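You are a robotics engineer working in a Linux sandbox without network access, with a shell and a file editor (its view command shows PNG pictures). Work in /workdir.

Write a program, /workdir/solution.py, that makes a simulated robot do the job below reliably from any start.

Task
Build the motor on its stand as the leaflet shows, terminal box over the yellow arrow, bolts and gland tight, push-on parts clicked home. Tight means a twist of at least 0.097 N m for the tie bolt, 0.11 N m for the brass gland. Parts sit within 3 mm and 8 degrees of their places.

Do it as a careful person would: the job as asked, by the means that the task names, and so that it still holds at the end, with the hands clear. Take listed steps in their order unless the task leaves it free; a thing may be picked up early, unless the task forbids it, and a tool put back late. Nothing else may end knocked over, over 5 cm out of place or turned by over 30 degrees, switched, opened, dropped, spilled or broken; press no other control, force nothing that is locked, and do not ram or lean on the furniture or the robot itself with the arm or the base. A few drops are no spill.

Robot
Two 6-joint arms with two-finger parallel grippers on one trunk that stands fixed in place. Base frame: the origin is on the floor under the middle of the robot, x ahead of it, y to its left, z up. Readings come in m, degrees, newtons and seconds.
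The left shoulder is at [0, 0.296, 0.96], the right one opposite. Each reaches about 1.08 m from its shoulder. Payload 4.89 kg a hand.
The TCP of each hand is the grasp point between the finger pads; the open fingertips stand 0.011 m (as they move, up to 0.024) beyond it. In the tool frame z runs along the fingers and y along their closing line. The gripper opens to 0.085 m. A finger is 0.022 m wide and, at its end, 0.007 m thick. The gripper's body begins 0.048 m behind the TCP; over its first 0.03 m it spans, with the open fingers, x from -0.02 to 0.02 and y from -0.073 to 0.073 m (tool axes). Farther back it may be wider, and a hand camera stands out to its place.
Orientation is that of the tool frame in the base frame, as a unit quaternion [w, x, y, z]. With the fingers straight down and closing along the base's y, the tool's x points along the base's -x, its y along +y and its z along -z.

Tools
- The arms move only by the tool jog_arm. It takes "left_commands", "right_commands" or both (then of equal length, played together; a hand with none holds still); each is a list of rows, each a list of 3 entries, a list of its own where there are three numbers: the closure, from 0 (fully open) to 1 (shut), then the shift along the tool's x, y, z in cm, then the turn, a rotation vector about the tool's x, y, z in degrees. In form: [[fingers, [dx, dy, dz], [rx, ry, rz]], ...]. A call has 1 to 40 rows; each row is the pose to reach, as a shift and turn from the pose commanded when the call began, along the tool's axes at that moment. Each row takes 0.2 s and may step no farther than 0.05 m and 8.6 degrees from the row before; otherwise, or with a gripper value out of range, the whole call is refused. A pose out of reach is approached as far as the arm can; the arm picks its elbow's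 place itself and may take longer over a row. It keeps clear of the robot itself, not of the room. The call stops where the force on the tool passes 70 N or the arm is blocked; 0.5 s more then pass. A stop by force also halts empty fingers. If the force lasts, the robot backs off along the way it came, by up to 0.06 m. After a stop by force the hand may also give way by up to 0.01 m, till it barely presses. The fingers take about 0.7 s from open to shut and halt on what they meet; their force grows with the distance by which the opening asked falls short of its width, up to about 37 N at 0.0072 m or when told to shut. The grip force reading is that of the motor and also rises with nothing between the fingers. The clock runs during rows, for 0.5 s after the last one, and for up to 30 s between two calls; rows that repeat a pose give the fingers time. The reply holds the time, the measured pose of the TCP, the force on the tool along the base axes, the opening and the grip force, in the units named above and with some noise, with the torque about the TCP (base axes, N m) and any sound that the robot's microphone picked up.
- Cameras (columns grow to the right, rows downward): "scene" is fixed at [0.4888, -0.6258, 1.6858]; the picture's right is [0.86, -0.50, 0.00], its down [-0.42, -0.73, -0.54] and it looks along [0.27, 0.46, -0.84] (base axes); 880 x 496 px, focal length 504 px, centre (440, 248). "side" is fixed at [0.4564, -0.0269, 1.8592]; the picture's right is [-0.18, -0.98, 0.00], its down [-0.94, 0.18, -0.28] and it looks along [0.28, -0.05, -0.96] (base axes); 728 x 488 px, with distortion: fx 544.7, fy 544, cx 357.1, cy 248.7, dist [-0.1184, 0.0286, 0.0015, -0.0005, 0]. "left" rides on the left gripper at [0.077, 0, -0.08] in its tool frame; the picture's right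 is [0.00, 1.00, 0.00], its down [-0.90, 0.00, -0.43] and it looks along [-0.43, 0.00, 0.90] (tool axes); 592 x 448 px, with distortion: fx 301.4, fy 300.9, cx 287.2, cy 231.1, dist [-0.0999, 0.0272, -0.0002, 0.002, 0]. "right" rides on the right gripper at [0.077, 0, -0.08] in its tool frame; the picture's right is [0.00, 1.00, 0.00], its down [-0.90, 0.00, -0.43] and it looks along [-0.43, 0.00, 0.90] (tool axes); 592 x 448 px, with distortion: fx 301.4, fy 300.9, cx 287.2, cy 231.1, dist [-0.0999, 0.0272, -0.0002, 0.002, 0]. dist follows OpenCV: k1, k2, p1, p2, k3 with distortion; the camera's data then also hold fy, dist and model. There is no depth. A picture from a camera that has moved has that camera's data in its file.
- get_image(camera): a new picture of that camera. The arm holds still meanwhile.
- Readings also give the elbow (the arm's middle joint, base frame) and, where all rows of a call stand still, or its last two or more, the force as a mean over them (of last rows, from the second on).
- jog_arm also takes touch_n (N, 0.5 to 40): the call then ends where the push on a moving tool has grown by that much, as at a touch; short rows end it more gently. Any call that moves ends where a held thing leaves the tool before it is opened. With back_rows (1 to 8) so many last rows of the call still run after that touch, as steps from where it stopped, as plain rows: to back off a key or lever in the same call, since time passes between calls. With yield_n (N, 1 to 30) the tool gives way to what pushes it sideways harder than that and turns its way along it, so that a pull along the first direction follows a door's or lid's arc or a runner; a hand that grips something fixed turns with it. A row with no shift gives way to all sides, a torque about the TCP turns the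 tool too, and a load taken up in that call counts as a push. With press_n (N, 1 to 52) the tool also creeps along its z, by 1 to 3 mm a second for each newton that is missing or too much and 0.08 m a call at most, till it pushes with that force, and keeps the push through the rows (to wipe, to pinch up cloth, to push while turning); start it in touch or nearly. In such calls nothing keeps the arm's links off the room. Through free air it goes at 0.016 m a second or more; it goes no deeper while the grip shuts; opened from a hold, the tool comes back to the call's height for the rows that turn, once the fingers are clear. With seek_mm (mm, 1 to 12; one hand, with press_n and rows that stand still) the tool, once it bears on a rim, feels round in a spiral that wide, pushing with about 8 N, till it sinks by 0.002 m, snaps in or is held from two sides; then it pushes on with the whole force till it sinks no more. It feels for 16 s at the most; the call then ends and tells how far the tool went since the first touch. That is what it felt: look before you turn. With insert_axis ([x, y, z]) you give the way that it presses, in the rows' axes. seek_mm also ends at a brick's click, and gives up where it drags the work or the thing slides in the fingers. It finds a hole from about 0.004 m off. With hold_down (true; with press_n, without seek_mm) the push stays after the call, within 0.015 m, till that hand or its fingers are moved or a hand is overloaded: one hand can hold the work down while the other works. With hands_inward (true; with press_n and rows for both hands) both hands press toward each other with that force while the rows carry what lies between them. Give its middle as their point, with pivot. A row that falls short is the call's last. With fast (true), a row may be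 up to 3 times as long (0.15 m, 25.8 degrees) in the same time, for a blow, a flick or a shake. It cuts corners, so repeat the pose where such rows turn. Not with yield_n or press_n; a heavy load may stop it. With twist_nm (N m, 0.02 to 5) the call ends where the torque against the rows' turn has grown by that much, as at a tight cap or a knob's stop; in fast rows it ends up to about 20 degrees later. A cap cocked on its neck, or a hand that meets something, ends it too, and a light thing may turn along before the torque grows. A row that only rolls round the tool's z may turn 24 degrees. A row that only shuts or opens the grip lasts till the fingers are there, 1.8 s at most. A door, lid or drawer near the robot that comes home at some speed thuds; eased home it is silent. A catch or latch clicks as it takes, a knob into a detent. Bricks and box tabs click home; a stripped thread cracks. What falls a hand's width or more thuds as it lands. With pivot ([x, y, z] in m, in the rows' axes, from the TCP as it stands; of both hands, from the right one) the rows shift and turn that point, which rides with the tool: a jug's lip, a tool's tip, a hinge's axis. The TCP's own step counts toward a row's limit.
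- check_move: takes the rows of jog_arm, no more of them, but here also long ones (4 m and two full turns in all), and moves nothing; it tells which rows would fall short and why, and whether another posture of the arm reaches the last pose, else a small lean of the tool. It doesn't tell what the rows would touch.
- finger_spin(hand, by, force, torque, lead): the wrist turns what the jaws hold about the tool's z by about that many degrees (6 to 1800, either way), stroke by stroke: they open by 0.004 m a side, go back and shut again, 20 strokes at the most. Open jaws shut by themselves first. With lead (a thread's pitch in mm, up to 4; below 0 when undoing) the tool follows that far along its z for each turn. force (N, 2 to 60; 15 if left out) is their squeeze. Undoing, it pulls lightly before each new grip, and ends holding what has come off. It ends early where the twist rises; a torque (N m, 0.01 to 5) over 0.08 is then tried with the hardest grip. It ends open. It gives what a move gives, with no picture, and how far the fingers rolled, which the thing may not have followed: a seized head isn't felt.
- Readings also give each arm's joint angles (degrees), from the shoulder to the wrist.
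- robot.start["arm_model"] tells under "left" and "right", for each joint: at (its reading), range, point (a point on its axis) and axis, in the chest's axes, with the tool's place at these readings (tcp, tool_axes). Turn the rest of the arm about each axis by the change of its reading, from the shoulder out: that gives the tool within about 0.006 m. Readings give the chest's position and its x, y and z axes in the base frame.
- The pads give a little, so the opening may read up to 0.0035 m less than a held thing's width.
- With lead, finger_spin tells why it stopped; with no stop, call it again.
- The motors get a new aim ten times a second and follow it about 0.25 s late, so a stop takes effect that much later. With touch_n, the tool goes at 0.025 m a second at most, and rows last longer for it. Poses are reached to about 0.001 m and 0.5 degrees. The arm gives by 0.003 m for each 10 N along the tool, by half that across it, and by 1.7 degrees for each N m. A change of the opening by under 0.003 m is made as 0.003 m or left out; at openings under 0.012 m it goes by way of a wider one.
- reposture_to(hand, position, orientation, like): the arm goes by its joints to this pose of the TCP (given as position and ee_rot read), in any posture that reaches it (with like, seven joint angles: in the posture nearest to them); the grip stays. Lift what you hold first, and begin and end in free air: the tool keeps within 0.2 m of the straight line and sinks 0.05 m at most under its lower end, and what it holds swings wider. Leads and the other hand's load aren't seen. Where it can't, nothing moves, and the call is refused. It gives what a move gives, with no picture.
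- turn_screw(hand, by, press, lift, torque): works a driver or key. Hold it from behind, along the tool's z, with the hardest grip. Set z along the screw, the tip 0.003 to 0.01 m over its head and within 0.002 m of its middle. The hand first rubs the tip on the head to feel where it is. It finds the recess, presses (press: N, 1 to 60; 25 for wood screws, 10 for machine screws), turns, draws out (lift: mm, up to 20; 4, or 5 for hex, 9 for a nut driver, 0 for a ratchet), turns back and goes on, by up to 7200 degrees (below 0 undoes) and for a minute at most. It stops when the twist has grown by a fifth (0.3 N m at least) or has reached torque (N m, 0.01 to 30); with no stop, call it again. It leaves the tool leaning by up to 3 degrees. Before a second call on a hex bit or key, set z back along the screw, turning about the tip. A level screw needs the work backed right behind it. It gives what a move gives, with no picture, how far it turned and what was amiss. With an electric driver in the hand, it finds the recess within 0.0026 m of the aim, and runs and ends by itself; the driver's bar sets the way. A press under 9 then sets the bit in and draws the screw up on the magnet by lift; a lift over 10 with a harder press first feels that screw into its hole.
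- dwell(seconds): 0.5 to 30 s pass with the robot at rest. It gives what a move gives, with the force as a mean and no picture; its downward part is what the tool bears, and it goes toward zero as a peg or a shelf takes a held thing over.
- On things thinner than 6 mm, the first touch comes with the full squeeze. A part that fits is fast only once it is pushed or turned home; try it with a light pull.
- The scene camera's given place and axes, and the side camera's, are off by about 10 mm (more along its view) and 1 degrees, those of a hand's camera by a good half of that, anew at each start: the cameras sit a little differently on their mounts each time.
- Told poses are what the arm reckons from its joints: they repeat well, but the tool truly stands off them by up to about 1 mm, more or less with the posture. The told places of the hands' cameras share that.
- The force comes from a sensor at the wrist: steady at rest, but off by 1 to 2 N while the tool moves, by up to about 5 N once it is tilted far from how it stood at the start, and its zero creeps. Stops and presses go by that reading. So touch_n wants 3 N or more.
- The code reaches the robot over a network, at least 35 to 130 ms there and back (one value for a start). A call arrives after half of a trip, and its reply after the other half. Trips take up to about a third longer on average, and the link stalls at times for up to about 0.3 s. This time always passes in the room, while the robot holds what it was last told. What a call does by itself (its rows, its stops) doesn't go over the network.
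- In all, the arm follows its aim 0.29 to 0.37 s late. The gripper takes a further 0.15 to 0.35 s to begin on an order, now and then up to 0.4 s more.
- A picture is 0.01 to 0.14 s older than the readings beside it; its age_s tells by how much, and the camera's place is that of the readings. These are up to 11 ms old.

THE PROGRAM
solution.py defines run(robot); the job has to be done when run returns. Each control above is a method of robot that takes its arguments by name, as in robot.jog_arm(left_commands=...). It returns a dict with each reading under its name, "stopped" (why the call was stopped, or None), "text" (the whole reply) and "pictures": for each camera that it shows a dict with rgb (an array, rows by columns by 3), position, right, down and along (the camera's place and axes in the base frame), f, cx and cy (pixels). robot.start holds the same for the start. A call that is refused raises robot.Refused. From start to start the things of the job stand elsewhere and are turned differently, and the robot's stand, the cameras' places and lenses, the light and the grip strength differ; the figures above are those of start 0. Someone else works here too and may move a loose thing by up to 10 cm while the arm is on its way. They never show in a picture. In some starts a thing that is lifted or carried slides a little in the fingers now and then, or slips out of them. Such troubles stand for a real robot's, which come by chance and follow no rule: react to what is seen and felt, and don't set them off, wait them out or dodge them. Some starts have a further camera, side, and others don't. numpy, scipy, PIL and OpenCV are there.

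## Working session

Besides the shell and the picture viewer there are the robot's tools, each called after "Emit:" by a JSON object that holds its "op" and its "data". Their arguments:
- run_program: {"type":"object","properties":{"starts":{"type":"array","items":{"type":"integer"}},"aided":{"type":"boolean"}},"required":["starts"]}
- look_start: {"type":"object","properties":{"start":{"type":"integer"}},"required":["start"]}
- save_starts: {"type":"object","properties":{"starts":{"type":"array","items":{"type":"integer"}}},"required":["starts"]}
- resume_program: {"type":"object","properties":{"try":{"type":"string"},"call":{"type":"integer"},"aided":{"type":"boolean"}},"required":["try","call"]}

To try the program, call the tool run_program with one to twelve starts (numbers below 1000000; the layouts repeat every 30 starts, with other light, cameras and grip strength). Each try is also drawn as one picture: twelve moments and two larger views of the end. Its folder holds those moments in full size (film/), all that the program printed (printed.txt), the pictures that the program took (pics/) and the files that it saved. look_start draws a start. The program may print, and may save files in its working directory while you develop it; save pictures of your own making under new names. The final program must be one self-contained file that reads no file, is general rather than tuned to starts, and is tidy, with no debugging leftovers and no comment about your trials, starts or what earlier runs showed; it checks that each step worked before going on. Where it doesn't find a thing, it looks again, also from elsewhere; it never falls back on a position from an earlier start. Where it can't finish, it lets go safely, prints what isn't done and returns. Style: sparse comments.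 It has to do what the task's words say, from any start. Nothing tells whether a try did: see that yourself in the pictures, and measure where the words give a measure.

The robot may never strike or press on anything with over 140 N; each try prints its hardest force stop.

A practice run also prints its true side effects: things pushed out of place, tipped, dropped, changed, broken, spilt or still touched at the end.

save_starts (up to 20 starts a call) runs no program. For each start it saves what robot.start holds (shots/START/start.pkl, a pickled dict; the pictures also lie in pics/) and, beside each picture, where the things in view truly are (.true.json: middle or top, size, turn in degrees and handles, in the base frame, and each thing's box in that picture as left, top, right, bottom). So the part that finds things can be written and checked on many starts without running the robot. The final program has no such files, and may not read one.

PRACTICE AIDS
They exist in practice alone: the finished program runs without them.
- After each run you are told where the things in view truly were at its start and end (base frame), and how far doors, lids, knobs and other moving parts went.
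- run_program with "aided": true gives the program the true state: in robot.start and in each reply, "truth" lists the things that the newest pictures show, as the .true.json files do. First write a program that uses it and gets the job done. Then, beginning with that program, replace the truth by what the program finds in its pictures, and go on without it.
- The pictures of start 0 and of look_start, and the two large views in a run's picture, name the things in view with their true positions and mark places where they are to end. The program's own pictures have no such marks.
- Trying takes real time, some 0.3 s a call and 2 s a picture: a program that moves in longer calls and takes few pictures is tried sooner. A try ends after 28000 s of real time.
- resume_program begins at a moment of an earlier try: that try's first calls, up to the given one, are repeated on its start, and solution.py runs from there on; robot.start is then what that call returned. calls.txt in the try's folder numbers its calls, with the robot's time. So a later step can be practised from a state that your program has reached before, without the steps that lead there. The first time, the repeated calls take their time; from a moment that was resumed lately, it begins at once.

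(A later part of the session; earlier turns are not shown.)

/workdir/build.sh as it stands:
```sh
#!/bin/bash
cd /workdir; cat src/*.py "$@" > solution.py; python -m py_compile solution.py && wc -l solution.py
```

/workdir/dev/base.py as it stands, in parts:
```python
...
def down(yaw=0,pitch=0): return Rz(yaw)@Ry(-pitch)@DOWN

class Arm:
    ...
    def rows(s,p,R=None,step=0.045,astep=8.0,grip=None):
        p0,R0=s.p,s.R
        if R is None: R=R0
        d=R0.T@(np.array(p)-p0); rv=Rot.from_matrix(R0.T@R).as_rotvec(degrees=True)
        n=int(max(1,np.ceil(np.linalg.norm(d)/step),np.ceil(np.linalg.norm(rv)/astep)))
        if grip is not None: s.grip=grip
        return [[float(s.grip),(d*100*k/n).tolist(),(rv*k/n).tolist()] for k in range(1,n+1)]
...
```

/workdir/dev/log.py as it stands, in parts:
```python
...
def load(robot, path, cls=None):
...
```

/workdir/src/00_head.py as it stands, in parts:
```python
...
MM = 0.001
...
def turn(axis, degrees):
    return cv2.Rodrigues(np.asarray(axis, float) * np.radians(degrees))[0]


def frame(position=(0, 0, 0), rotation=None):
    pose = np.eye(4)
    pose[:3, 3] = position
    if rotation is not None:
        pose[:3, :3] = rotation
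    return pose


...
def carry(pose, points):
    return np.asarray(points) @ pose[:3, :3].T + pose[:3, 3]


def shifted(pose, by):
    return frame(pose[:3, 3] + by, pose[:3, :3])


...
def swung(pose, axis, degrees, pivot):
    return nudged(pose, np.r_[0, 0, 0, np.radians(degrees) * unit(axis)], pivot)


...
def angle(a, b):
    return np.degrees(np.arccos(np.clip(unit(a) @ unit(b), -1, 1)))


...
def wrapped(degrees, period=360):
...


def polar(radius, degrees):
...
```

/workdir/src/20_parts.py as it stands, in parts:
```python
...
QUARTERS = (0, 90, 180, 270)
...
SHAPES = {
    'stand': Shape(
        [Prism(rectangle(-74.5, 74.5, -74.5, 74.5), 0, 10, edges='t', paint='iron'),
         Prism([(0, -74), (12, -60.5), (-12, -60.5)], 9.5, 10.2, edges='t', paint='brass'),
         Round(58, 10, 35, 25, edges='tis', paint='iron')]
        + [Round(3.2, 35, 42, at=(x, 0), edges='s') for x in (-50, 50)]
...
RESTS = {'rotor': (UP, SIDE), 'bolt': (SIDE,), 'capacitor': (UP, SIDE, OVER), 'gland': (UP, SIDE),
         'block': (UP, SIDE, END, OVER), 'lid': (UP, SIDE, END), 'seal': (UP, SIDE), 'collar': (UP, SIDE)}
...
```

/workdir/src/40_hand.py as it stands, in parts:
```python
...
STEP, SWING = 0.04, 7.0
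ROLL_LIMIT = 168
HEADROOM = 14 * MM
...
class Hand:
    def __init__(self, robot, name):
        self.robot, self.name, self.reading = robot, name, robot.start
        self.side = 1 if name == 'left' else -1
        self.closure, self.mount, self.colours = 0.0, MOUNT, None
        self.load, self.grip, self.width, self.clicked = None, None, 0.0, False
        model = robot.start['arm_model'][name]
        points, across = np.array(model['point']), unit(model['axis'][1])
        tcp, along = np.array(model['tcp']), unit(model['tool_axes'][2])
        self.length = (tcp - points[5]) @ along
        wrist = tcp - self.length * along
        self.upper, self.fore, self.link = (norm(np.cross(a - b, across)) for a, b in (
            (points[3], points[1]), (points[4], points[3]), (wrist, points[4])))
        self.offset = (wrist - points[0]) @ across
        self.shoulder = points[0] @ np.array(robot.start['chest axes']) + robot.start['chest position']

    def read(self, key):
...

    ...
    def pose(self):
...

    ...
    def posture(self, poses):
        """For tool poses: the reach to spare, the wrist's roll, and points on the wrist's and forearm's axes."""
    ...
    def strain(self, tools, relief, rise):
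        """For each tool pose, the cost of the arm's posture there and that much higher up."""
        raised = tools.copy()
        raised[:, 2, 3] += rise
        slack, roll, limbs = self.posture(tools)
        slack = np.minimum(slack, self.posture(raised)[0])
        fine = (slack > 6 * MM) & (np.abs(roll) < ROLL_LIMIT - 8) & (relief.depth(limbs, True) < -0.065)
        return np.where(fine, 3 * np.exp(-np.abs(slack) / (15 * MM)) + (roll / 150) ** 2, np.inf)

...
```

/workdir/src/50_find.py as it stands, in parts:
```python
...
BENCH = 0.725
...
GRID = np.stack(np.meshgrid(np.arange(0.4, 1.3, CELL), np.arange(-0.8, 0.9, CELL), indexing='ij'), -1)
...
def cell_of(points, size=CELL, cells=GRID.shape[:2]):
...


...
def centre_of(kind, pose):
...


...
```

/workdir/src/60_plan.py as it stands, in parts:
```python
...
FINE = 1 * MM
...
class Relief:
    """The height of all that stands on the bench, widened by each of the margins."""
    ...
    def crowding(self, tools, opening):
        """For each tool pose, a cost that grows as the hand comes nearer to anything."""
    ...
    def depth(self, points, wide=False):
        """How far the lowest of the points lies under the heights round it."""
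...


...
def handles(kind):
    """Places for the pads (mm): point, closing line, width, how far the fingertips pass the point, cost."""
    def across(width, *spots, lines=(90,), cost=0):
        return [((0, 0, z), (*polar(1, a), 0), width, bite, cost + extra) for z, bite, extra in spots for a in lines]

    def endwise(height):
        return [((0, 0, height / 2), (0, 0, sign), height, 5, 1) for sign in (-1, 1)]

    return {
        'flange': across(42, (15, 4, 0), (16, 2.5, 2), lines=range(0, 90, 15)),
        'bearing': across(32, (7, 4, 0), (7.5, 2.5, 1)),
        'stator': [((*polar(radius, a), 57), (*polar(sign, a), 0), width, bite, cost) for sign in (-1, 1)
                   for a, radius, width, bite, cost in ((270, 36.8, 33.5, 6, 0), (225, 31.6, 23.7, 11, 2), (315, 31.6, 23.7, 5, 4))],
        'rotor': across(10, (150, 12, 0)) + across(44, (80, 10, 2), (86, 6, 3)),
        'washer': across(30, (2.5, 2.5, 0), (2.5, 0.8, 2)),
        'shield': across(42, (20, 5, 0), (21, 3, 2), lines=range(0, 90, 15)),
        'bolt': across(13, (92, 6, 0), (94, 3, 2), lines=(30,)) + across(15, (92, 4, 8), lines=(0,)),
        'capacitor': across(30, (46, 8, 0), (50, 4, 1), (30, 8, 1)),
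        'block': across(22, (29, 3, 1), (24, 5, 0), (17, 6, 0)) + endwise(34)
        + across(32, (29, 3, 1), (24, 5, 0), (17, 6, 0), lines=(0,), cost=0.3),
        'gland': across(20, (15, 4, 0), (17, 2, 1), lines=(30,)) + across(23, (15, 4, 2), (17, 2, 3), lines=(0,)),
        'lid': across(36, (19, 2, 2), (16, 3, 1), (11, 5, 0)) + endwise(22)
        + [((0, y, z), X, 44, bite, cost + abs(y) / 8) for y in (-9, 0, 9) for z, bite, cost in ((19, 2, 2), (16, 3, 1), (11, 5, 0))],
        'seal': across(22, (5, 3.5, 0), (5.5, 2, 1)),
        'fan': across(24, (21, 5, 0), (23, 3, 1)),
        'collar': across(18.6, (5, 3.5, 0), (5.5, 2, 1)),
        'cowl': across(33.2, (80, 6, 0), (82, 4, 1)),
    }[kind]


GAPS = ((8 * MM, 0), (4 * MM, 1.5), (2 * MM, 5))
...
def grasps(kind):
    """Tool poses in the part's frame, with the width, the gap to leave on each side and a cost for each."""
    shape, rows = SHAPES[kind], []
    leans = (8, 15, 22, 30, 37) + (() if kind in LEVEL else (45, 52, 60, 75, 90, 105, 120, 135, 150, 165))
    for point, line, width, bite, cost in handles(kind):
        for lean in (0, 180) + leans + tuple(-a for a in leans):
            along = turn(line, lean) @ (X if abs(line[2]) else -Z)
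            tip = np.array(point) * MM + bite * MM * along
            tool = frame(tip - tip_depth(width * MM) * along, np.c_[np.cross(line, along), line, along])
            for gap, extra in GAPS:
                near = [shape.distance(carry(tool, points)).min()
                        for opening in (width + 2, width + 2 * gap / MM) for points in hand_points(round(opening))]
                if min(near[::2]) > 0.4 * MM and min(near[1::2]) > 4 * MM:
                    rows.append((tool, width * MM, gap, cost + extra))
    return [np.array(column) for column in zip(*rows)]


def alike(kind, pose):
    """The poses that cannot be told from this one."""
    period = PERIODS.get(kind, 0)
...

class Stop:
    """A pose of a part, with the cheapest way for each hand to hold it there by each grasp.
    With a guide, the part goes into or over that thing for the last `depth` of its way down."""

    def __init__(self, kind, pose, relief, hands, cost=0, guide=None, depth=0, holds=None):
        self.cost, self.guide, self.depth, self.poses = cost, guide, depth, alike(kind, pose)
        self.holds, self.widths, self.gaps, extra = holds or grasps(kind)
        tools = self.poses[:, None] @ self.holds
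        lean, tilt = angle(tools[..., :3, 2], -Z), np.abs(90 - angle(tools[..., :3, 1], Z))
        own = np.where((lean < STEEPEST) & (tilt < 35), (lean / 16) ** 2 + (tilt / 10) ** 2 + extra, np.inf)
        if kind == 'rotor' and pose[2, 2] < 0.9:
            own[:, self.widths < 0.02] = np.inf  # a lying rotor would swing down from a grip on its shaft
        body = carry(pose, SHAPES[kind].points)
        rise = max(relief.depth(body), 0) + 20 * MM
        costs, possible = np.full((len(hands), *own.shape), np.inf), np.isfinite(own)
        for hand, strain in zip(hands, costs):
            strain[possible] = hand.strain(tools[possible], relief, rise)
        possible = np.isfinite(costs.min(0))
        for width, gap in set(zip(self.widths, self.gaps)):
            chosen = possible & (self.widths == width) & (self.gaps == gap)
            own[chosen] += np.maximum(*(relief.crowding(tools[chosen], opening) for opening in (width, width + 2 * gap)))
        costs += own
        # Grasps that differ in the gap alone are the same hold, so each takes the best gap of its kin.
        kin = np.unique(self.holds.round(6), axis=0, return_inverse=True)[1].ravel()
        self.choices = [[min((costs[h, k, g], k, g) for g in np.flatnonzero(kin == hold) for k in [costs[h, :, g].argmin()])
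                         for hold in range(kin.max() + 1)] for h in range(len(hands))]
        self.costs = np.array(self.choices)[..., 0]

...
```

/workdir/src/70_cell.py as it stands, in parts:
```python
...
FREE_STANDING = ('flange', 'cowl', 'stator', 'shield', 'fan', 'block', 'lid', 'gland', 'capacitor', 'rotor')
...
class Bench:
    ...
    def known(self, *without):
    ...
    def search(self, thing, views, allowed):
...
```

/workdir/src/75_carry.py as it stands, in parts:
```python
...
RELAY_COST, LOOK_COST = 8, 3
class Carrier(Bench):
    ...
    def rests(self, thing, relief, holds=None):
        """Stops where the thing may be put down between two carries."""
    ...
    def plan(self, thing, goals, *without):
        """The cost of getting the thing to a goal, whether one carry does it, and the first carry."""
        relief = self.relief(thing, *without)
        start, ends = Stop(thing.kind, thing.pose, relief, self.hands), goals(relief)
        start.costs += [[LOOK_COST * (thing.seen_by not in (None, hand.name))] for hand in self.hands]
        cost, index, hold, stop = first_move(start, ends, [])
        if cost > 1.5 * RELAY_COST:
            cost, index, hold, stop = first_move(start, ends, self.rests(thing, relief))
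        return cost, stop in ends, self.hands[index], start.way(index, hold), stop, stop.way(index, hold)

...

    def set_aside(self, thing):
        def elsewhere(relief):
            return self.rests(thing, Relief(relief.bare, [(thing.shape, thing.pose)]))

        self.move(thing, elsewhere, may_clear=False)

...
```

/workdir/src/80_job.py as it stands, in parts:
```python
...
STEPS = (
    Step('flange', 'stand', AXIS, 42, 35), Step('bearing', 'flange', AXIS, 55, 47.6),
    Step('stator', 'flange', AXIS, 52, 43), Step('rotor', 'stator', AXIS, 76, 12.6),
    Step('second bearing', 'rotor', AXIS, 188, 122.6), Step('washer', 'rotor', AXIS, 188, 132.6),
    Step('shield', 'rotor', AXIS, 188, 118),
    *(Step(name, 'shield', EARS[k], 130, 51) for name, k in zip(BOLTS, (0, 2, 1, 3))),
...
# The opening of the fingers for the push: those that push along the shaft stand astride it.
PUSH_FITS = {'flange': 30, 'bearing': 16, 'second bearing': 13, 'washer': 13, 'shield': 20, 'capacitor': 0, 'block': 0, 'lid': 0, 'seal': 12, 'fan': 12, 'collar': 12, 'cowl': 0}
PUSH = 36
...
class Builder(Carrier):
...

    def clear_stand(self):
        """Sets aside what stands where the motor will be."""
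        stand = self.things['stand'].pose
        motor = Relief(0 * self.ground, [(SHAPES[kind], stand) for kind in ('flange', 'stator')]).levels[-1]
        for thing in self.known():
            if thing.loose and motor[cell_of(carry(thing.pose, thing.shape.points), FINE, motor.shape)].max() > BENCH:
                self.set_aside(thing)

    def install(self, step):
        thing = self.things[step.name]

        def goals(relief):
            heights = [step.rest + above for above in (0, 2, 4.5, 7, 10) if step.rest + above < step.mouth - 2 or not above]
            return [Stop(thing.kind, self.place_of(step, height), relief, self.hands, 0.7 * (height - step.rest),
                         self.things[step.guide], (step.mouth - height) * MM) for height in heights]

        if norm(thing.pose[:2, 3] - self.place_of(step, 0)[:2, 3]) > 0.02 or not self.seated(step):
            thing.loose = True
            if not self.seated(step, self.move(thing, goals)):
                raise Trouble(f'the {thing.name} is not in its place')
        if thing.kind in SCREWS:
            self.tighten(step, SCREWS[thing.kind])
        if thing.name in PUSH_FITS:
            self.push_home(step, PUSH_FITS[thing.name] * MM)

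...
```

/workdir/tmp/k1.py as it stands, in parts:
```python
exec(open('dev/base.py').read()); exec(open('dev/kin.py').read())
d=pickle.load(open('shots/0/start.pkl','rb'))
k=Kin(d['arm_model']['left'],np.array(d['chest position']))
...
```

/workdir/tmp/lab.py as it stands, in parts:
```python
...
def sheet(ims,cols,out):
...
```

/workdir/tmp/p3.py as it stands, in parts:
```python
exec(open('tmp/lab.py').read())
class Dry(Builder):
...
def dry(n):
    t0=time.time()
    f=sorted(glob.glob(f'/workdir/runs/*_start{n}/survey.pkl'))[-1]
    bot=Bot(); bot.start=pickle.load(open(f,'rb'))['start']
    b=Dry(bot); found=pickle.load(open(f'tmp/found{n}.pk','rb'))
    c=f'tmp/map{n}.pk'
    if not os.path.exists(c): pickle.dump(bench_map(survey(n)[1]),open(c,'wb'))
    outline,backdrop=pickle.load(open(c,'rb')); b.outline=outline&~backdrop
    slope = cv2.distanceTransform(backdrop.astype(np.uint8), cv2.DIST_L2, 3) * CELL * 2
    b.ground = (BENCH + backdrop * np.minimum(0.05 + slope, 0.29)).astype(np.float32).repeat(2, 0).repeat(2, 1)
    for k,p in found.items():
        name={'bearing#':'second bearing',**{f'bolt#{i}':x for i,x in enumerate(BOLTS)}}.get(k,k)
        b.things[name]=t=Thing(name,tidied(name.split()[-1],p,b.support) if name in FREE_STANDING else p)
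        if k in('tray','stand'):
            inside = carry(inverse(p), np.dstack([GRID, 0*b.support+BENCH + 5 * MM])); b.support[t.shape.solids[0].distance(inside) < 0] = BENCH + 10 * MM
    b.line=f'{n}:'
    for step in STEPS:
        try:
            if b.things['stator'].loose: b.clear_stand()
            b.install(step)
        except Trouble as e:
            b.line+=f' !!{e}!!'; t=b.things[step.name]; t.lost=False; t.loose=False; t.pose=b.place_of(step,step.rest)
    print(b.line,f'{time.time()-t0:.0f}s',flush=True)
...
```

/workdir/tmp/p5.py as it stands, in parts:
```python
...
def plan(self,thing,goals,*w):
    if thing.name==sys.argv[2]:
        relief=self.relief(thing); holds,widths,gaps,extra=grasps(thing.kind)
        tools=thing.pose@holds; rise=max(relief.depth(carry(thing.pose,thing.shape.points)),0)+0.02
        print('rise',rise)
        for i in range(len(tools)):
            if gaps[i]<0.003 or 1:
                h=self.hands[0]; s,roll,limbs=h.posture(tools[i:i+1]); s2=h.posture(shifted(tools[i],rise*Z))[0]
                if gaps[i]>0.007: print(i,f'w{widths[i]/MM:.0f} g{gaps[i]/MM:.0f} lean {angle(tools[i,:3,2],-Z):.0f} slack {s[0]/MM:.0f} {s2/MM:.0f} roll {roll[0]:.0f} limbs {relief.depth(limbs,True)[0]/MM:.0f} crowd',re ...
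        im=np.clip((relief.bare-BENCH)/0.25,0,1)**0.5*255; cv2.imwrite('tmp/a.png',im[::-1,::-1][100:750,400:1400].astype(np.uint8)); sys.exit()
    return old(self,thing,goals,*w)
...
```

View /workdir/shots/2/pics/000_side.png

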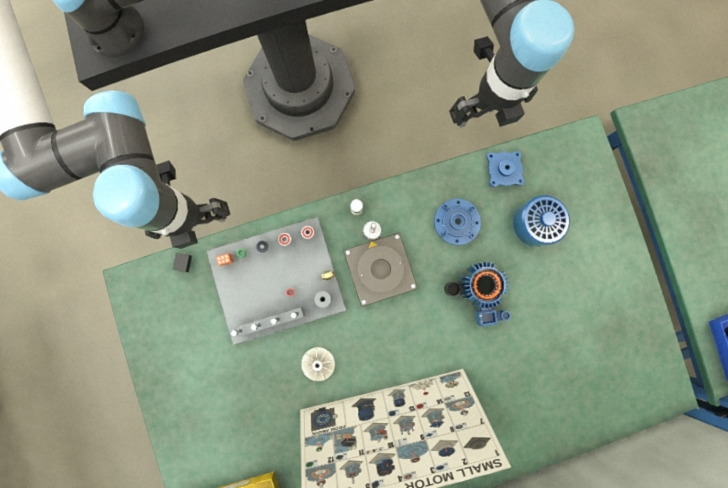

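```bash
cd /workdir; python - <<'E'
import re
p='src/60_plan.py'; s=open(p).read()
old=s[s.index("        'stator': [("):s.index("        'rotor': across")]
new="""        'stator': [((*polar(radius, a), z), (*polar(sign, a), 0), width, 6, cost + extra + abs(wrapped(a + 90)) / 45)
                   for radius, width, angles, cost in ((36.8, 33.5, QUARTERS, 0), (31.6, 23.7, range(45, 360, 90), 2))
                   for a in angles for sign in (-1, 1) for z, extra in ((57, 0), (63, 3))],
"""
s=s.replace(old,new); open(p,'w').write(s)
p='src/75_carry.py'; s=open(p).read()
s=s.replace("""    def set_aside(self, thing):
        def elsewhere(relief):
            return self.rests(thing, Relief(relief.bare, [(thing.shape, thing.pose)]))
""","""    def set_aside(self, thing, to_come=()):
        def elsewhere(relief):
            return self.rests(thing, Relief(relief.bare, [(thing.shape, thing.pose), *to_come]))
""")
open(p,'w').write(s)
p='src/80_job.py'; s=open(p).read()
old=s[s.index("    def clear_stand"):s.index("    def install")]
new='''    def clear_stand(self):
        """Sets aside what stands where the motor will be, or could not be picked up from beside it."""
        motor = [(self.things[step.name].shape, self.things['stand'].pose @ frame(np.r_[step.at, step.rest] * MM)) for step in STEPS]
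        footprint = Relief(0 * self.ground, motor[:3]).levels[-1] > BENCH
        for count, step in enumerate(STEPS):
            thing = self.things[step.name]
            if thing in self.known() and thing.loose and step.name in FREE_STANDING:
                relief = self.relief(thing)
                now, later = (Stop(thing.kind, thing.pose, r, self.hands).costs.min() for r in (relief, Relief(relief.bare, motor[:count])))
                if later > now + RELAY_COST or count and footprint[cell_of(carry(thing.pose, thing.shape.points), FINE, footprint.shape)].any():
                    self.set_aside(thing, motor[:count])

'''
s=s.replace(old,new)
s=s.replace("'second bearing': 13, 'washer': 13, 'shield': 20, 'capacitor': 0, 'block': 0, 'lid': 0, 'seal': 12, 'fan': 12, 'collar': 12,","'second bearing': 16, 'washer': 16, 'shield': 20, 'capacitor': 0, 'block': 0, 'lid': 0, 'seal': 14, 'fan': 14, 'collar': 14,")
open(p,'w').write(s)
E
export OMP_NUM_THREADS=1; time python tmp/p3.py > tmp/p3.out 2>&1; sort -n tmp/p3.out | python -c "
import sys,re
for l in sys.stdin:
    out=[]
    for w in re.findall(r'!!.*?!!|\S+',l):
        m=re.match(r'\w+:[lr](\d+)/',w); p=re.search(r'\(p(\w+)\)',w); s=re.search(r'\(s[lr](\d+)',w)
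        if not m or int(m[1])>14 or w.endswith('R') or (p and float(p[1])>12) or (s and int(s[1])>0): out.append(w)
    print(*out)"
```

```text
Still running in the background as job /tmp/bash_jobs.1000/1873ec2f1ba1 (pid 4832).
```

```bash
cat /tmp/bash_jobs.1000/1873ec2f1ba1/stdout /tmp/bash_jobs.1000/1873ec2f1ba1/stderr | cut -c1-420
```

```text
0: rotor:r8/0>0R block:r34/0>0R block:l25/38>52+7(p0) !!there is no way to move the gland!! lid:r44/52>52+10(p0) 40s
1: lid:r10/9>8R capac:r17/30>30R gland:r36/9>0R gland:r24/38>52(sl0)(p0) lid:r17/0>0+10(p0) 49s
2: rotor:r15/30>30R gland:l23/30>30R stato:l14/8>8R first:r11/22>22+2(sl8)(p2) third:r19/30>30+7(sl2)(p1) gland:l24/38>52(sl0)(p0) lid:r17/0>0+10(p0) 36s
3: !!there is no way to move the gland!! lid:r56/15>15R lid:r45/52>52+10(p0) 39s
4: rotor:r8/0>0R gland:r38/18>0R gland:l24/38>52(sl0)(p0) lid:r18/22>22+10(p0) 33s
5: rotor:l51/15>15R rotor:l35/45>45R !!there is no way to move the gland!! lid:r63/30>30R lid:r45/52>52+10(p0) 46s
6: rotor:r15/0>0R rotor:r35/45>45R capac:r37/21>15R capac:l18/45>45(p0) gland:r36/5>0R gland:r24/38>52(sl0)(p0) lid:l17/0>0+10(p0) 45s
7: gland:r40/15>15R gland:r24/38>52(sl0)(p0) lid:r17/0>0+10(p0) 33s
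8: block:r14/2>22R !!there is no way to move the gland!! lid:r42/52>52+10(p0) 35s
9: gland:r38/0>0R gland:r24/38>52(sl0)(p0) lid:r27/11>15R lid:l17/0>0+10(p0) 38s
10: lid:l13/22>22R rotor:l36/38>52R gland:r23/38>52(sl0)(p0) lid:l17/0>0+10(p0) 47s
11: capac:l11/1>15R capac:l18/45>45(p0) !!there is no way to move the gland!! lid:r53/8>8R lid:r41/52>52+10(p0) 49s
12: capac:r10/8>8R !!there is no way to move the gland!! lid:r35/45>45+10(p0) 40s
13: rotor:r35/45>45R block:r12/8>8R gland:r24/38>52(sl0)(p0) lid:r25/30>30+7(p0) 40s
14: block:l23/37>37R rotor:r35/45>45R capac:r20/30>30R gland:l24/38>52(sl0)(p0) lid:l17/0>0+10(p0) 47s
15: rotor:r48/0>0R rotor:r35/45>45R first:r12/22>22+2(sl4)(p1) third:r20/30>30+7(sl0)(p1) gland:r39/15>15R gland:l24/38>52(sl0)(p0) !!there is no way to move the lid!! 33s
16: rotor:r8/0>0R capac:l19/45>45(p0) !!there is no way to move the block!! gland:r36/0>0R gland:r24/38>52(sl0)(p0) lid:r27/4>15R lid:l17/0>0+10(p0) 43s
17: gland:l24/38>52(sl0)(p0) lid:r21/15>15+10(p0) 33s
18: gland:l32/38>52(sl0)(p0) lid:r22/24>22+10(p0) 33s
19: stato:l9/8>8R block:l9/0>0R capac:r10/8>8R block:r26/38>52+7(p0) gland:r38/15>15R gland:r23/38>52(sl0)(p0) lid:r20/15>15+10(p0) 49s
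20: capac:r9/0>0R gland:r24/38>52(sl0)(p0) lid:r21/15>15+10(p0) 40s
21: block:r12/8>8R gland:r24/38>52(sl0)(p0) lid:r28/15>15R lid:l17/0>0+10(p0) 37s
22: lid:l10/16>0R rotor:l38/45>45R gland:l24/38>52(sl0)(p0) lid:l17/0>0+10(p0) 42s
23: capac:l8/0>0R gland:r37/0>0R gland:r24/38>52(sl0)(p0) lid:l17/0>0+10(p0) 38s
24: rotor:r35/45>45R first:r15/22>22+2(sl4)(p1) third:r20/30>30+7(sl0)(p1) capac:r17/30>30R block:r45/30>30R block:r25/38>52+7(p0) gland:l24/38>52(sl0)(p0) lid:r26/8>8R lid:l17/0>0+10(p0) 52s
25: capac:l8/0>0R lid:l8/0>0R gland:r38/0>0R gland:r23/38>52(sl0)(p0) lid:l17/0>0+10(p0) 46s
26: !!there is no way to move the stator!! first:r11/22>22+2(sl8)(p2) third:r21/30>30+7(sl2)(p1) gland:r38/5>0R gland:r23/38>52(sl0)(p0) lid:r17/0>0+10(p0) fan:r16/37>37(p5) 33s
27: gland:r38/8>0R gland:r24/38>52(sl0)(p0) lid:l17/0>0+10(p0) 35s
28: capac:l8/0>0R gland:r43/15>15R gland:r23/38>52(sl0)(p0) lid:l23/22>22+10(p0) 41s
29: rotor:r12/9>0R rotor:r35/45>45R block:l27/45>45R gland:r24/38>52(sl0)(p0) lid:r19/15>15+10(p0) 46s

real	10m16.752s
user	19m43.046s
sys	0m4.779s
```

```bash
cd /workdir; cat > tmp/p6.py <<'E'
exec(open('tmp/lab.py').read())
ims=[]
for a in sys.argv[1:]:
    n,kind=a.split(':'); found=pickle.load(open(f'tmp/found{n}.pk','rb'))
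    r=Relief(np.full(2*np.array(GRID.shape[:2]),BENCH,np.float32),[(SHAPES[k.split('#')[0]],p) for k,p in found.items()])
    i,j=cell_of(carry(found[kind],SHAPES[kind].middle),FINE,r.bare.shape); h=100
    im=(np.clip((r.bare[i-h:i+h,j-h:j+h]-BENCH)/0.12,0,1)**0.5*255).astype(np.uint8)[::-1,::-1]
    im=cv2.applyColorMap(cv2.resize(im,None,fx=1.5,fy=1.5),cv2.COLORMAP_TURBO); cv2.putText(im,a,(5,15),0,0.5,(255,255,255)); ims.append(im)
sheet(ims,5,'tmp/a.png')
E
python tmp/p6.py 0:gland 3:gland 5:gland 8:gland 11:gland 12:gland 15:lid 16:block 26:stator 9:gland
```

```text
(no output)
```

View /workdir/tmp/a.png

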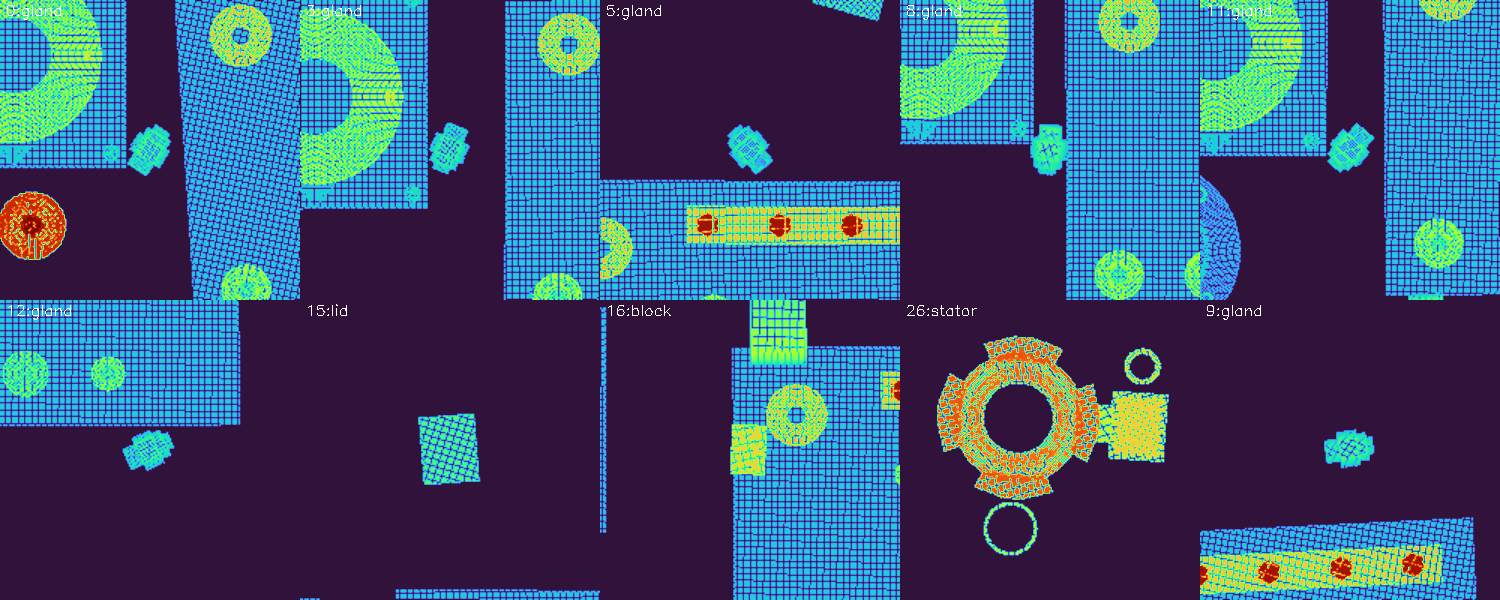

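```bash
cd /workdir; python - <<'E'
p='src/60_plan.py'; s=open(p).read()
s=s.replace("""    def endwise(height):
        return [((0, 0, height / 2), (0, 0, sign), height, 5, 1) for sign in (-1, 1)]
""","""    def endwise(height, *bites):
        return [((0, 0, height / 2), (0, 0, sign), height, bite, 1 + (5 - bite) / 1.5) for sign in (-1, 1) for bite in bites]
""")
s=s.replace("endwise(34)","endwise(34, 5, -4)").replace("endwise(22)","endwise(22, 5)")
s=s.replace("across(23, (15, 4, 2), (17, 2, 3), lines=(0,)),","across(23, (15, 4, 2), (17, 2, 3), lines=(0,))\n        + endwise(31, 3, -1.5),")
s=s.replace("""    for point, line, width, bite, cost in handles(kind):
        for lean in (0, 180) + leans + tuple(-a for a in leans):
            along = turn(line, lean) @ (X if abs(line[2]) else -Z)
            tip = np.array(point) * MM + bite * MM * along
""","""    slides = (0, -7, 7) if kind in ('gland', 'block') else (0,)
    for (point, line, width, bite, cost), slide in itertools.product(handles(kind), slides):
        for lean in (0, 180) + leans + tuple(-a for a in leans):
            along = turn(line, lean) @ (X if abs(line[2]) else -Z)
            tip = (point + bite * along + slide * np.cross(line, along)) * MM
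""")
s=s.replace("rows.append((tool, width * MM, gap, cost + extra))","rows.append((tool, width * MM, gap, cost + extra + abs(slide) / 2))")
open(p,'w').write(s)
E
cat > tmp/flt.py <<'E'
import sys,re
for l in sys.stdin:
    out=[]
    if not re.match(r'\d+:',l): print(l.rstrip()[:250]); continue
    for w in re.findall(r'!!.*?!!|\S+',l):
        m=re.match(r'\w+:[lr](\d+)/',w); p=re.search(r'\(p(\w+)\)',w); s=re.search(r'\(s[lr](\d+)',w)
        if not m or int(m[1])>14 or w.endswith('R') or (p and float(p[1])>12) or (s and int(s[1])>0): out.append(w)
    print(*out)
E
export OMP_NUM_THREADS=1; (LIM=200 python tmp/p4.py 0 3 5 15 > tmp/o1 2>&1 & LIM=200 python tmp/p4.py 8 11 12 16 26 > tmp/o2 2>&1; wait); cat tmp/o1 tmp/o2 | python tmp/flt.py
```

```text
0: rotor:r8/0>0R block:r34/0>0R block:l25/38>52+7(p0) gland:r55/22>22R gland:r24/38>52(sl0)(p0) lid:r26/30>30+10(p0) 62s
3: gland:r45/15>15R gland:r24/38>52(sl0)(p0) lid:r28/15>15R lid:l17/0>0+10(p0) 57s
gland inf [ 0.9103 -0.0775  0.7367] axis [ 0.78  0.63 -0.07] x [ 0.63 -0.78  0.04]
    start
    goal l#135:1(w20 g8 lean0) l#146:1(w20 g8 lean8) l#147:2(w20 g8 lean8) l#158:2(w20 g8 lean15) r#146:1(w20 g8 lean8) r#147:2(w20 g8 lean8) r#158:2(w20 g8 lean15) r#159:2(w20 g8 lean15)
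    near [('collar', 109), ('lid', 129)]
5: rotor:l51/15>15R rotor:l35/45>45R !!there is no way to move the gland!! lid:r63/30>30R lid:r45/52>52+10(p0) 65s
lid inf [ 1.044  -0.0619  0.725 ] axis [-0.  0.  1.] x [1.   0.08 0.  ]
    start
    goal
    goal
    goal l#254:23(w44 g2 lean52) r#254:23(w44 g2 lean52) r#255:24(w44 g2 lean52)
    goal l#326:11(w44 g4 lean22) l#308:12(w44 g4 lean30) l#290:14(w44 g4 lean37) l#272:17(w44 g4 lean45) r#326:11(w44 g4 lean22) r#327:12(w44 g4 lean22) r#308:12(w44 g4 lean30) r#309:13(w44 g4 lean30)
    goal l#377:8(w44 g4 lean0) l#359:8(w44 g4 lean8) l#344:8(w44 g8 lean15) l#380:9(w44 g4 lean0) r#359:8(w44 g4 lean8) r#344:8(w44 g8 lean15) r#366:9(w44 g4 lean8) r#345:9(w44 g8 lean15)
    near []
15: rotor:r48/0>0R rotor:r35/45>45R first:r12/22>22+2(sl4)(p1) third:r20/30>30+7(sl0)(p1) gland:r39/15>15R gland:r24/38>52(sl0)(p0) !!there is no way to move the lid!! 59s
8: block:r14/2>22R gland:r43/12>0R gland:r24/38>52(sl0)(p0) lid:r26/30>30+10(p0) 75s
11: capac:l11/1>15R capac:l18/45>45(p0) gland:r47/7>7R gland:r24/38>52(sl0)(p0) lid:r21/11>15+10(p0) 50s
12: capac:r10/8>8R gland:r43/0>0R gland:r23/38>52(sl0)(p0) lid:r17/0>0+10(p0) 68s
16: rotor:r8/0>0R block:l22/22>22R capac:l19/45>45(p0) gland:r36/0>0R gland:r24/38>52(sl0)(p0) lid:r27/4>15R lid:l17/0>0+10(p0) 79s
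stator inf [1.0389 0.2615 0.725 ] axis [-0. -0.  1.] x [ 1.   -0.07  0.  ]
    start
    goal l#0:0(w34 g8 lean0) l#8:1(w34 g8 lean8) l#76:1(w34 g8 lean0) l#4:1(w34 g8 lean8) r#68:1(w34 g8 lean8) r#4:1(w34 g8 lean8) r#76:2(w34 g8 lean0) r#0:2(w34 g8 lean0)
    goal l#0:0(w34 g8 lean0) l#8:1(w34 g8 lean8) l#76:1(w34 g8 lean0) l#4:1(w34 g8 lean8) r#68:1(w34 g8 lean8) r#4:1(w34 g8 lean8) r#76:2(w34 g8 lean0) r#0:2(w34 g8 lean0)
    goal l#0:0(w34 g8 lean0) l#8:1(w34 g8 lean8) l#76:1(w34 g8 lean0) l#4:1(w34 g8 lean8) r#68:1(w34 g8 lean8) r#4:1(w34 g8 lean8) r#76:2(w34 g8 lean0) r#0:2(w34 g8 lean0)
    near [('capacitor', 129)]
26: !!there is no way to move the stator!! first:r11/22>22+2(sl8)(p2) third:r21/30>30+7(sl2)(p1) gland:r33/41>52(sl0)(p0) lid:r17/0>0+10(p0) fan:r16/37>37(p5) 49s
```

```bash
cd /workdir; python - <<'E'
p='src/60_plan.py'; s=open(p).read()
old=s[s.index("        'stator': [("):s.index("        'rotor': across")]
new="""        'stator': [((*polar(radius, a), z), (*polar(sign, a), 0), width + slack, 6, cost + extra + abs(wrapped(a + 90)) / 45)
                   for radius, width, angles, cost in ((36.5, 33.5, QUARTERS, 0), (31.4, 23.7, range(45, 360, 90), 2))
                   for a in angles for sign in (-1, 1) for z, slack, extra in ((57, 0, 0), (62, 2.5, 6))],
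"""
s=s.replace(old,new); open(p,'w').write(s)
E
cat > tmp/p5.py <<'E'
exec(open('tmp/p3.py').read().split("if __name__")[0])
old=Dry.plan
def plan(self,thing,goals,*w):
    if thing.name==sys.argv[2]:
        relief=self.relief(thing); holds,widths,gaps,extra=grasps(thing.kind)
        rise=max(relief.depth(carry(thing.pose,thing.shape.points)),0)+0.02
        print('rise',rise); rows=[]
        for way in alike(thing.kind,thing.pose):
          tools=way@holds
          for i in range(len(tools)):
            lean,tilt=angle(tools[i,:3,2],-Z),abs(90-angle(tools[i,:3,1],Z))
            if gaps[i]>0.003 or lean>61 or tilt>35: continue
            for h in self.hands:
                s,roll,limbs=h.posture(tools[i:i+1]); s2=h.posture(shifted(tools[i],rise*Z))[0]
                c=relief.crowding(tools[i:i+1],widths[i]+2*gaps[i])[0]
                rows.append((min(s[0],s2)-(c==np.inf)*0.03,f'{h.name} {i} w{widths[i]/MM:.0f} lean {lean:.0f} tilt {tilt:.0f} slack {s[0]/MM:.0f} {s2/MM:.0f} roll {roll[0]:.0f} limbs {relief.depth(limbs,True)[0]/MM:.0f} crowd {c}'))
        for r in sorted(rows)[::-1][:int(sys.argv[3])]: print(r[1])
        i,j=cell_of(thing.middle,FINE,relief.bare.shape); h=200
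        im=(np.clip((relief.levels[0][i-h:i+h,j-h:j+h]-BENCH)/0.2,0,1)**0.5*255).astype(np.uint8)[::-1,::-1]
        cv2.imwrite(f'tmp/{sys.argv[2]}.png',cv2.applyColorMap(im,cv2.COLORMAP_TURBO)); sys.exit()
    return old(self,thing,goals,*w)
Dry.plan=plan
dry(int(sys.argv[1]))
E
export OMP_NUM_THREADS=1; (python tmp/p5.py 15 lid 14 >tmp/o1 & python tmp/p5.py 5 gland 14 > tmp/o2; wait); cat tmp/o1 tmp/o2;  python tmp/p5.py 26 stator 10; python -c "
import cv2,numpy as np; cv2.imwrite('tmp/a.png',np.hstack([cv2.imread(f'tmp/{k}.png') for k in ('lid','gland','stator')]))"
```

```text
rise 0.020000023841857933
right 23 w36 lean 45 tilt 0 slack 23 26 roll -173 limbs -105 crowd 3.0
right 20 w36 lean 37 tilt 0 slack 9 11 roll -172 limbs -120 crowd 0.0
right 116 w36 lean 37 tilt 0 slack 9 10 roll -172 limbs -116 crowd 0.0
right 74 w36 lean 60 tilt 0 slack 30 35 roll 5 limbs -35 crowd inf
right 29 w36 lean 60 tilt 0 slack 30 35 roll -175 limbs -35 crowd inf
right 71 w36 lean 52 tilt 0 slack 30 33 roll 6 limbs -81 crowd inf
right 26 w36 lean 52 tilt 0 slack 30 33 roll -174 limbs -81 crowd inf
right 170 w36 lean 60 tilt 0 slack 29 33 roll 5 limbs -31 crowd inf
right 125 w36 lean 60 tilt 0 slack 29 33 roll -175 limbs -31 crowd inf
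right 167 w36 lean 52 tilt 0 slack 29 32 roll 6 limbs -77 crowd inf
right 122 w36 lean 52 tilt 0 slack 29 32 roll -174 limbs -77 crowd inf
right 263 w36 lean 52 tilt 0 slack 26 29 roll 6 limbs -63 crowd inf
right 218 w36 lean 52 tilt 0 slack 26 29 roll -174 limbs -63 crowd inf
right 266 w36 lean 60 tilt 0 slack 26 30 roll 5 limbs -25 crowd inf
rise 0.03000001430511477
right 860 w23 lean 56 tilt 2 slack 152 158 roll -21 limbs -44 crowd inf
right 719 w23 lean 56 tilt 2 slack 152 158 roll 159 limbs -44 crowd inf
right 1148 w23 lean 56 tilt 2 slack 152 158 roll -21 limbs -45 crowd inf
right 1007 w23 lean 56 tilt 2 slack 152 158 roll 159 limbs -45 crowd inf
right 668 w23 lean 56 tilt 2 slack 149 156 roll -21 limbs -50 crowd inf
right 623 w23 lean 56 tilt 2 slack 149 156 roll 159 limbs -50 crowd inf
right 956 w23 lean 56 tilt 2 slack 149 156 roll -21 limbs -51 crowd inf
right 911 w23 lean 56 tilt 2 slack 149 156 roll 159 limbs -51 crowd inf
right 140 w20 lean 50 tilt 32 slack 148 153 roll 139 limbs -71 crowd inf
right 281 w20 lean 50 tilt 32 slack 148 153 roll -41 limbs -71 crowd inf
right 569 w20 lean 50 tilt 32 slack 148 153 roll -41 limbs -72 crowd inf
right 428 w20 lean 50 tilt 32 slack 148 153 roll 139 limbs -72 crowd inf
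right 815 w23 lean 56 tilt 2 slack 147 153 roll 159 limbs -55 crowd inf
right 764 w23 lean 56 tilt 2 slack 147 153 roll -21 limbs -55 crowd inf
rise 0.020000023841857933
left 80 w36 lean 22 tilt 0 slack 27 26 roll -175 limbs -194 crowd 0.0
left 119 w36 lean 22 tilt 0 slack 27 26 roll 5 limbs -194 crowd 0.0
left 230 w36 lean 22 tilt 0 slack 20 19 roll -179 limbs -194 crowd 0.0
left 209 w36 lean 22 tilt 0 slack 20 19 roll 1 limbs -194 crowd 0.0
left 77 w36 lean 15 tilt 0 slack -0 -2 roll -175 limbs -200 crowd 0.0
left 116 w36 lean 15 tilt 0 slack -0 -2 roll 5 limbs -200 crowd 0.0
left 227 w36 lean 15 tilt 0 slack -7 -9 roll -179 limbs -200 crowd 0.0
left 206 w36 lean 15 tilt 0 slack -7 -9 roll 1 limbs -200 crowd 0.0
left 170 w36 lean 22 tilt 0 slack -28 -30 roll -81 limbs -222 crowd 0.0
left 149 w36 lean 22 tilt 0 slack -28 -30 roll 99 limbs -222 crowd 0.0
```

View /workdir/tmp/a.png

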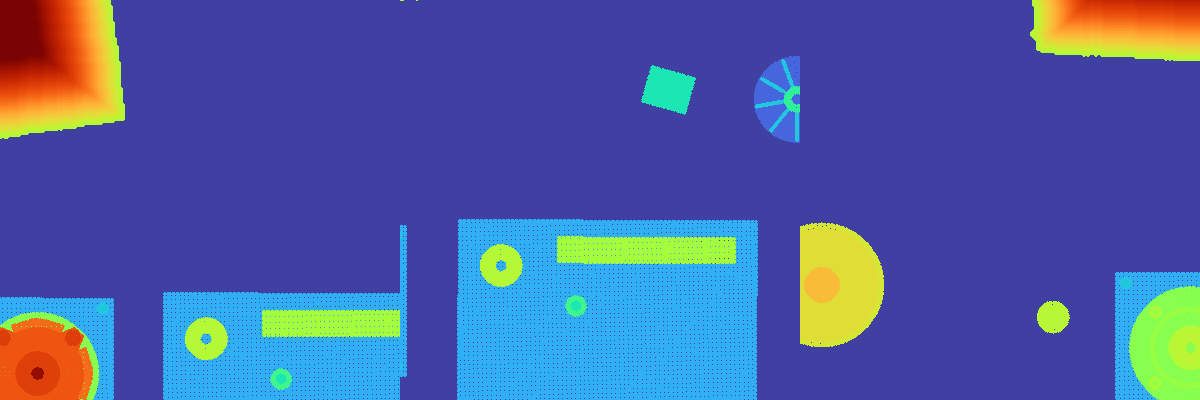

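```bash
cd /workdir; python - <<'E'
import pickle
d=pickle.load(open('shots/0/start.pkl','rb')); print(d['arm_model']['left']['range'])
p='src/60_plan.py'; s=open(p).read()
s=s.replace('''    With a guide, the part goes into or over that thing for the last `depth` of its way down."""

    def __init__(self, kind, pose, relief, hands, cost=0, guide=None, depth=0, holds=None):
        self.cost, self.guide, self.depth, self.poses = cost, guide, depth, alike(kind, pose)
''','''    With a guide, the part goes into or over that thing for the last `depth` of its way down.
    With skews, wide open fingers may also come that many degrees askew and turn the part as they shut."""

    def __init__(self, kind, pose, relief, hands, cost=0, guide=None, depth=0, holds=None, skews=()):
        self.cost, self.guide, self.depth, square = cost, guide, depth, alike(kind, pose)
        self.poses = np.vstack([square] + [alike(kind, swung(pose, Z, a, centre_of(kind, pose))) for a in skews])
''')
s=s.replace('''        if kind == 'rotor' and pose[2, 2] < 0.9:''','''        own[len(square):] += np.where(self.gaps == GAPS[0][0], 12, np.inf)
        if kind == 'rotor' and pose[2, 2] < 0.9:''')
open(p,'w').write(s)
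p='src/75_carry.py'; s=open(p).read()
s=s.replace("start, ends = Stop(thing.kind, thing.pose, relief, self.hands), goals(relief)","start, ends = self.pickup(thing, relief), goals(relief)")
s=s.replace('''    def plan(self''','''    def pickup(self, thing, relief):
        light = thing.kind in ('gland', 'block', 'lid') or thing.kind in RESTS and abs(thing.pose[2, 2]) < 0.5
        return Stop(thing.kind, thing.pose, relief, self.hands, skews=(-18, 18) if light else ())

    def plan(self''')
open(p,'w').write(s)
p='src/80_job.py'; s=open(p).read()
s=s.replace("Stop(thing.kind, thing.pose, r, self.hands).costs.min() for r","self.pickup(thing, r).costs.min() for r")
open(p,'w').write(s)
E
export OMP_NUM_THREADS=1; python tmp/p3.py 5 15 26 2 | python tmp/flt.py
```

```text
[[-170.0, 170.0], [-95.0, 112.0], [0.0, 0.0], [2.0, 164.0], [-66.0, 273.0], [-170.0, 170.0], [-175.0, 175.0]]
15: rotor:r48/0>0R rotor:r35/45>45R first:r12/22>22+2(sl4)(p1) third:r20/30>30+7(sl0)(p1) gland:r39/15>15R gland:r24/38>52(sl0)(p0) !!there is no way to move the lid!! 67s
5: rotor:l51/15>15R rotor:l35/45>45R gland:r60/11>15R gland:r24/38>52(sl0)(p0) lid:r22/30>30+10(p0) 76s
26: stato:l17/22>22 first:r11/22>22+2(sl8)(p2) third:r21/30>30+7(sl2)(p1) gland:r33/41>52(sl0)(p0) lid:r17/0>0+10(p0) fan:r16/37>37(p5) 49s
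2: rotor:r15/30>30R stato:l14/8>8R first:r11/22>22+2(sl8)(p2) third:r19/30>30+7(sl2)(p1) gland:r36/0>0R gland:r24/38>52(sl0)(p0) lid:r17/0>0+10(p0) 66s
```

```bash
cd /workdir; sed -i 's/for way in alike(thing.kind,thing.pose):/for way in self.pickup(thing,relief).poses:/; s/if gaps\[i\]>0.003 or lean>61/if gaps[i]<0.007 or lean>53/; s/{h.name} {i} w/{h.name} {i} yaw {heading(way[:3,0]):.0f} w/' tmp/p5.py; export OMP_NUM_THREADS=1; python tmp/p5.py 15 lid 400 | grep -v "slack -" | awk '{k=$4" "$8" "$15; if(!(k in s) || $NF!="inf"){s[k]=1; print}}' | head -50
```

```text
rise 0.020000023841857933
right 21 yaw -157 w36 lean 45 tilt 0 slack 32 34 roll 171 limbs -106 crowd 0.0
right 117 yaw -157 w36 lean 45 tilt 0 slack 30 33 roll 171 limbs -102 crowd 0.0
right 213 yaw -157 w36 lean 45 tilt 0 slack 28 31 roll 171 limbs -95 crowd 1.7999999999999998
right 21 yaw -175 w36 lean 45 tilt 0 slack 23 26 roll -173 limbs -105 crowd 3.0
right 18 yaw -157 w36 lean 37 tilt 0 slack 16 18 roll 171 limbs -120 crowd 0.0
right 114 yaw -157 w36 lean 37 tilt 0 slack 15 17 roll 171 limbs -116 crowd 0.0
right 210 yaw -157 w36 lean 37 tilt 0 slack 14 15 roll 171 limbs -110 crowd 0.3
right 18 yaw -175 w36 lean 37 tilt 0 slack 9 11 roll -172 limbs -120 crowd 0.0
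right 69 yaw 23 w36 lean 52 tilt 0 slack 39 42 roll -8 limbs -73 crowd inf
right 114 yaw -175 w36 lean 37 tilt 0 slack 9 10 roll -172 limbs -116 crowd 0.0
right 210 yaw -175 w36 lean 37 tilt 0 slack 7 8 roll -172 limbs -110 crowd 0.3
right 24 yaw 167 w36 lean 52 tilt 0 slack 4 7 roll -159 limbs -37 crowd 3.0
right 120 yaw 167 w36 lean 52 tilt 0 slack 3 5 roll -159 limbs -34 crowd 30.0
right 66 yaw -13 w36 lean 45 tilt 0 slack 0 2 roll 23 limbs -86 crowd 30.0
right 21 yaw 167 w36 lean 45 tilt 0 slack 0 2 roll -157 limbs -86 crowd 0.0
right 69 yaw 5 w36 lean 52 tilt 0 slack 30 33 roll 6 limbs -81 crowd inf
```

```bash
cd /workdir; python - <<'E'
p='src/40_hand.py'; s=open(p).read()
s=s.replace("ROLL_LIMIT = 168","ROLL_LIMIT = 172.5")
s=s.replace("(np.abs(roll) < ROLL_LIMIT - 8)","(np.abs(roll) < ROLL_LIMIT)")
s=s.replace("+ (roll / 150) ** 2, np.inf)","+ (roll / 150) ** 2 + (roll / 160) ** 36, np.inf)")
open(p,'w').write(s)
E
export OMP_NUM_THREADS=1; python tmp/p3.py 15 | python tmp/flt.py; ./build.sh dev/log.py
```

```text
15: rotor:r48/0>0R rotor:r35/45>45R first:r12/22>22+2(sl4)(p1) third:r20/30>30+7(sl0)(p1) gland:r39/15>15R gland:r24/38>52(sl0)(p0) lid:r55/37>37R lid:l17/0>0+10(p0) 76s
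1918 solution.py
```

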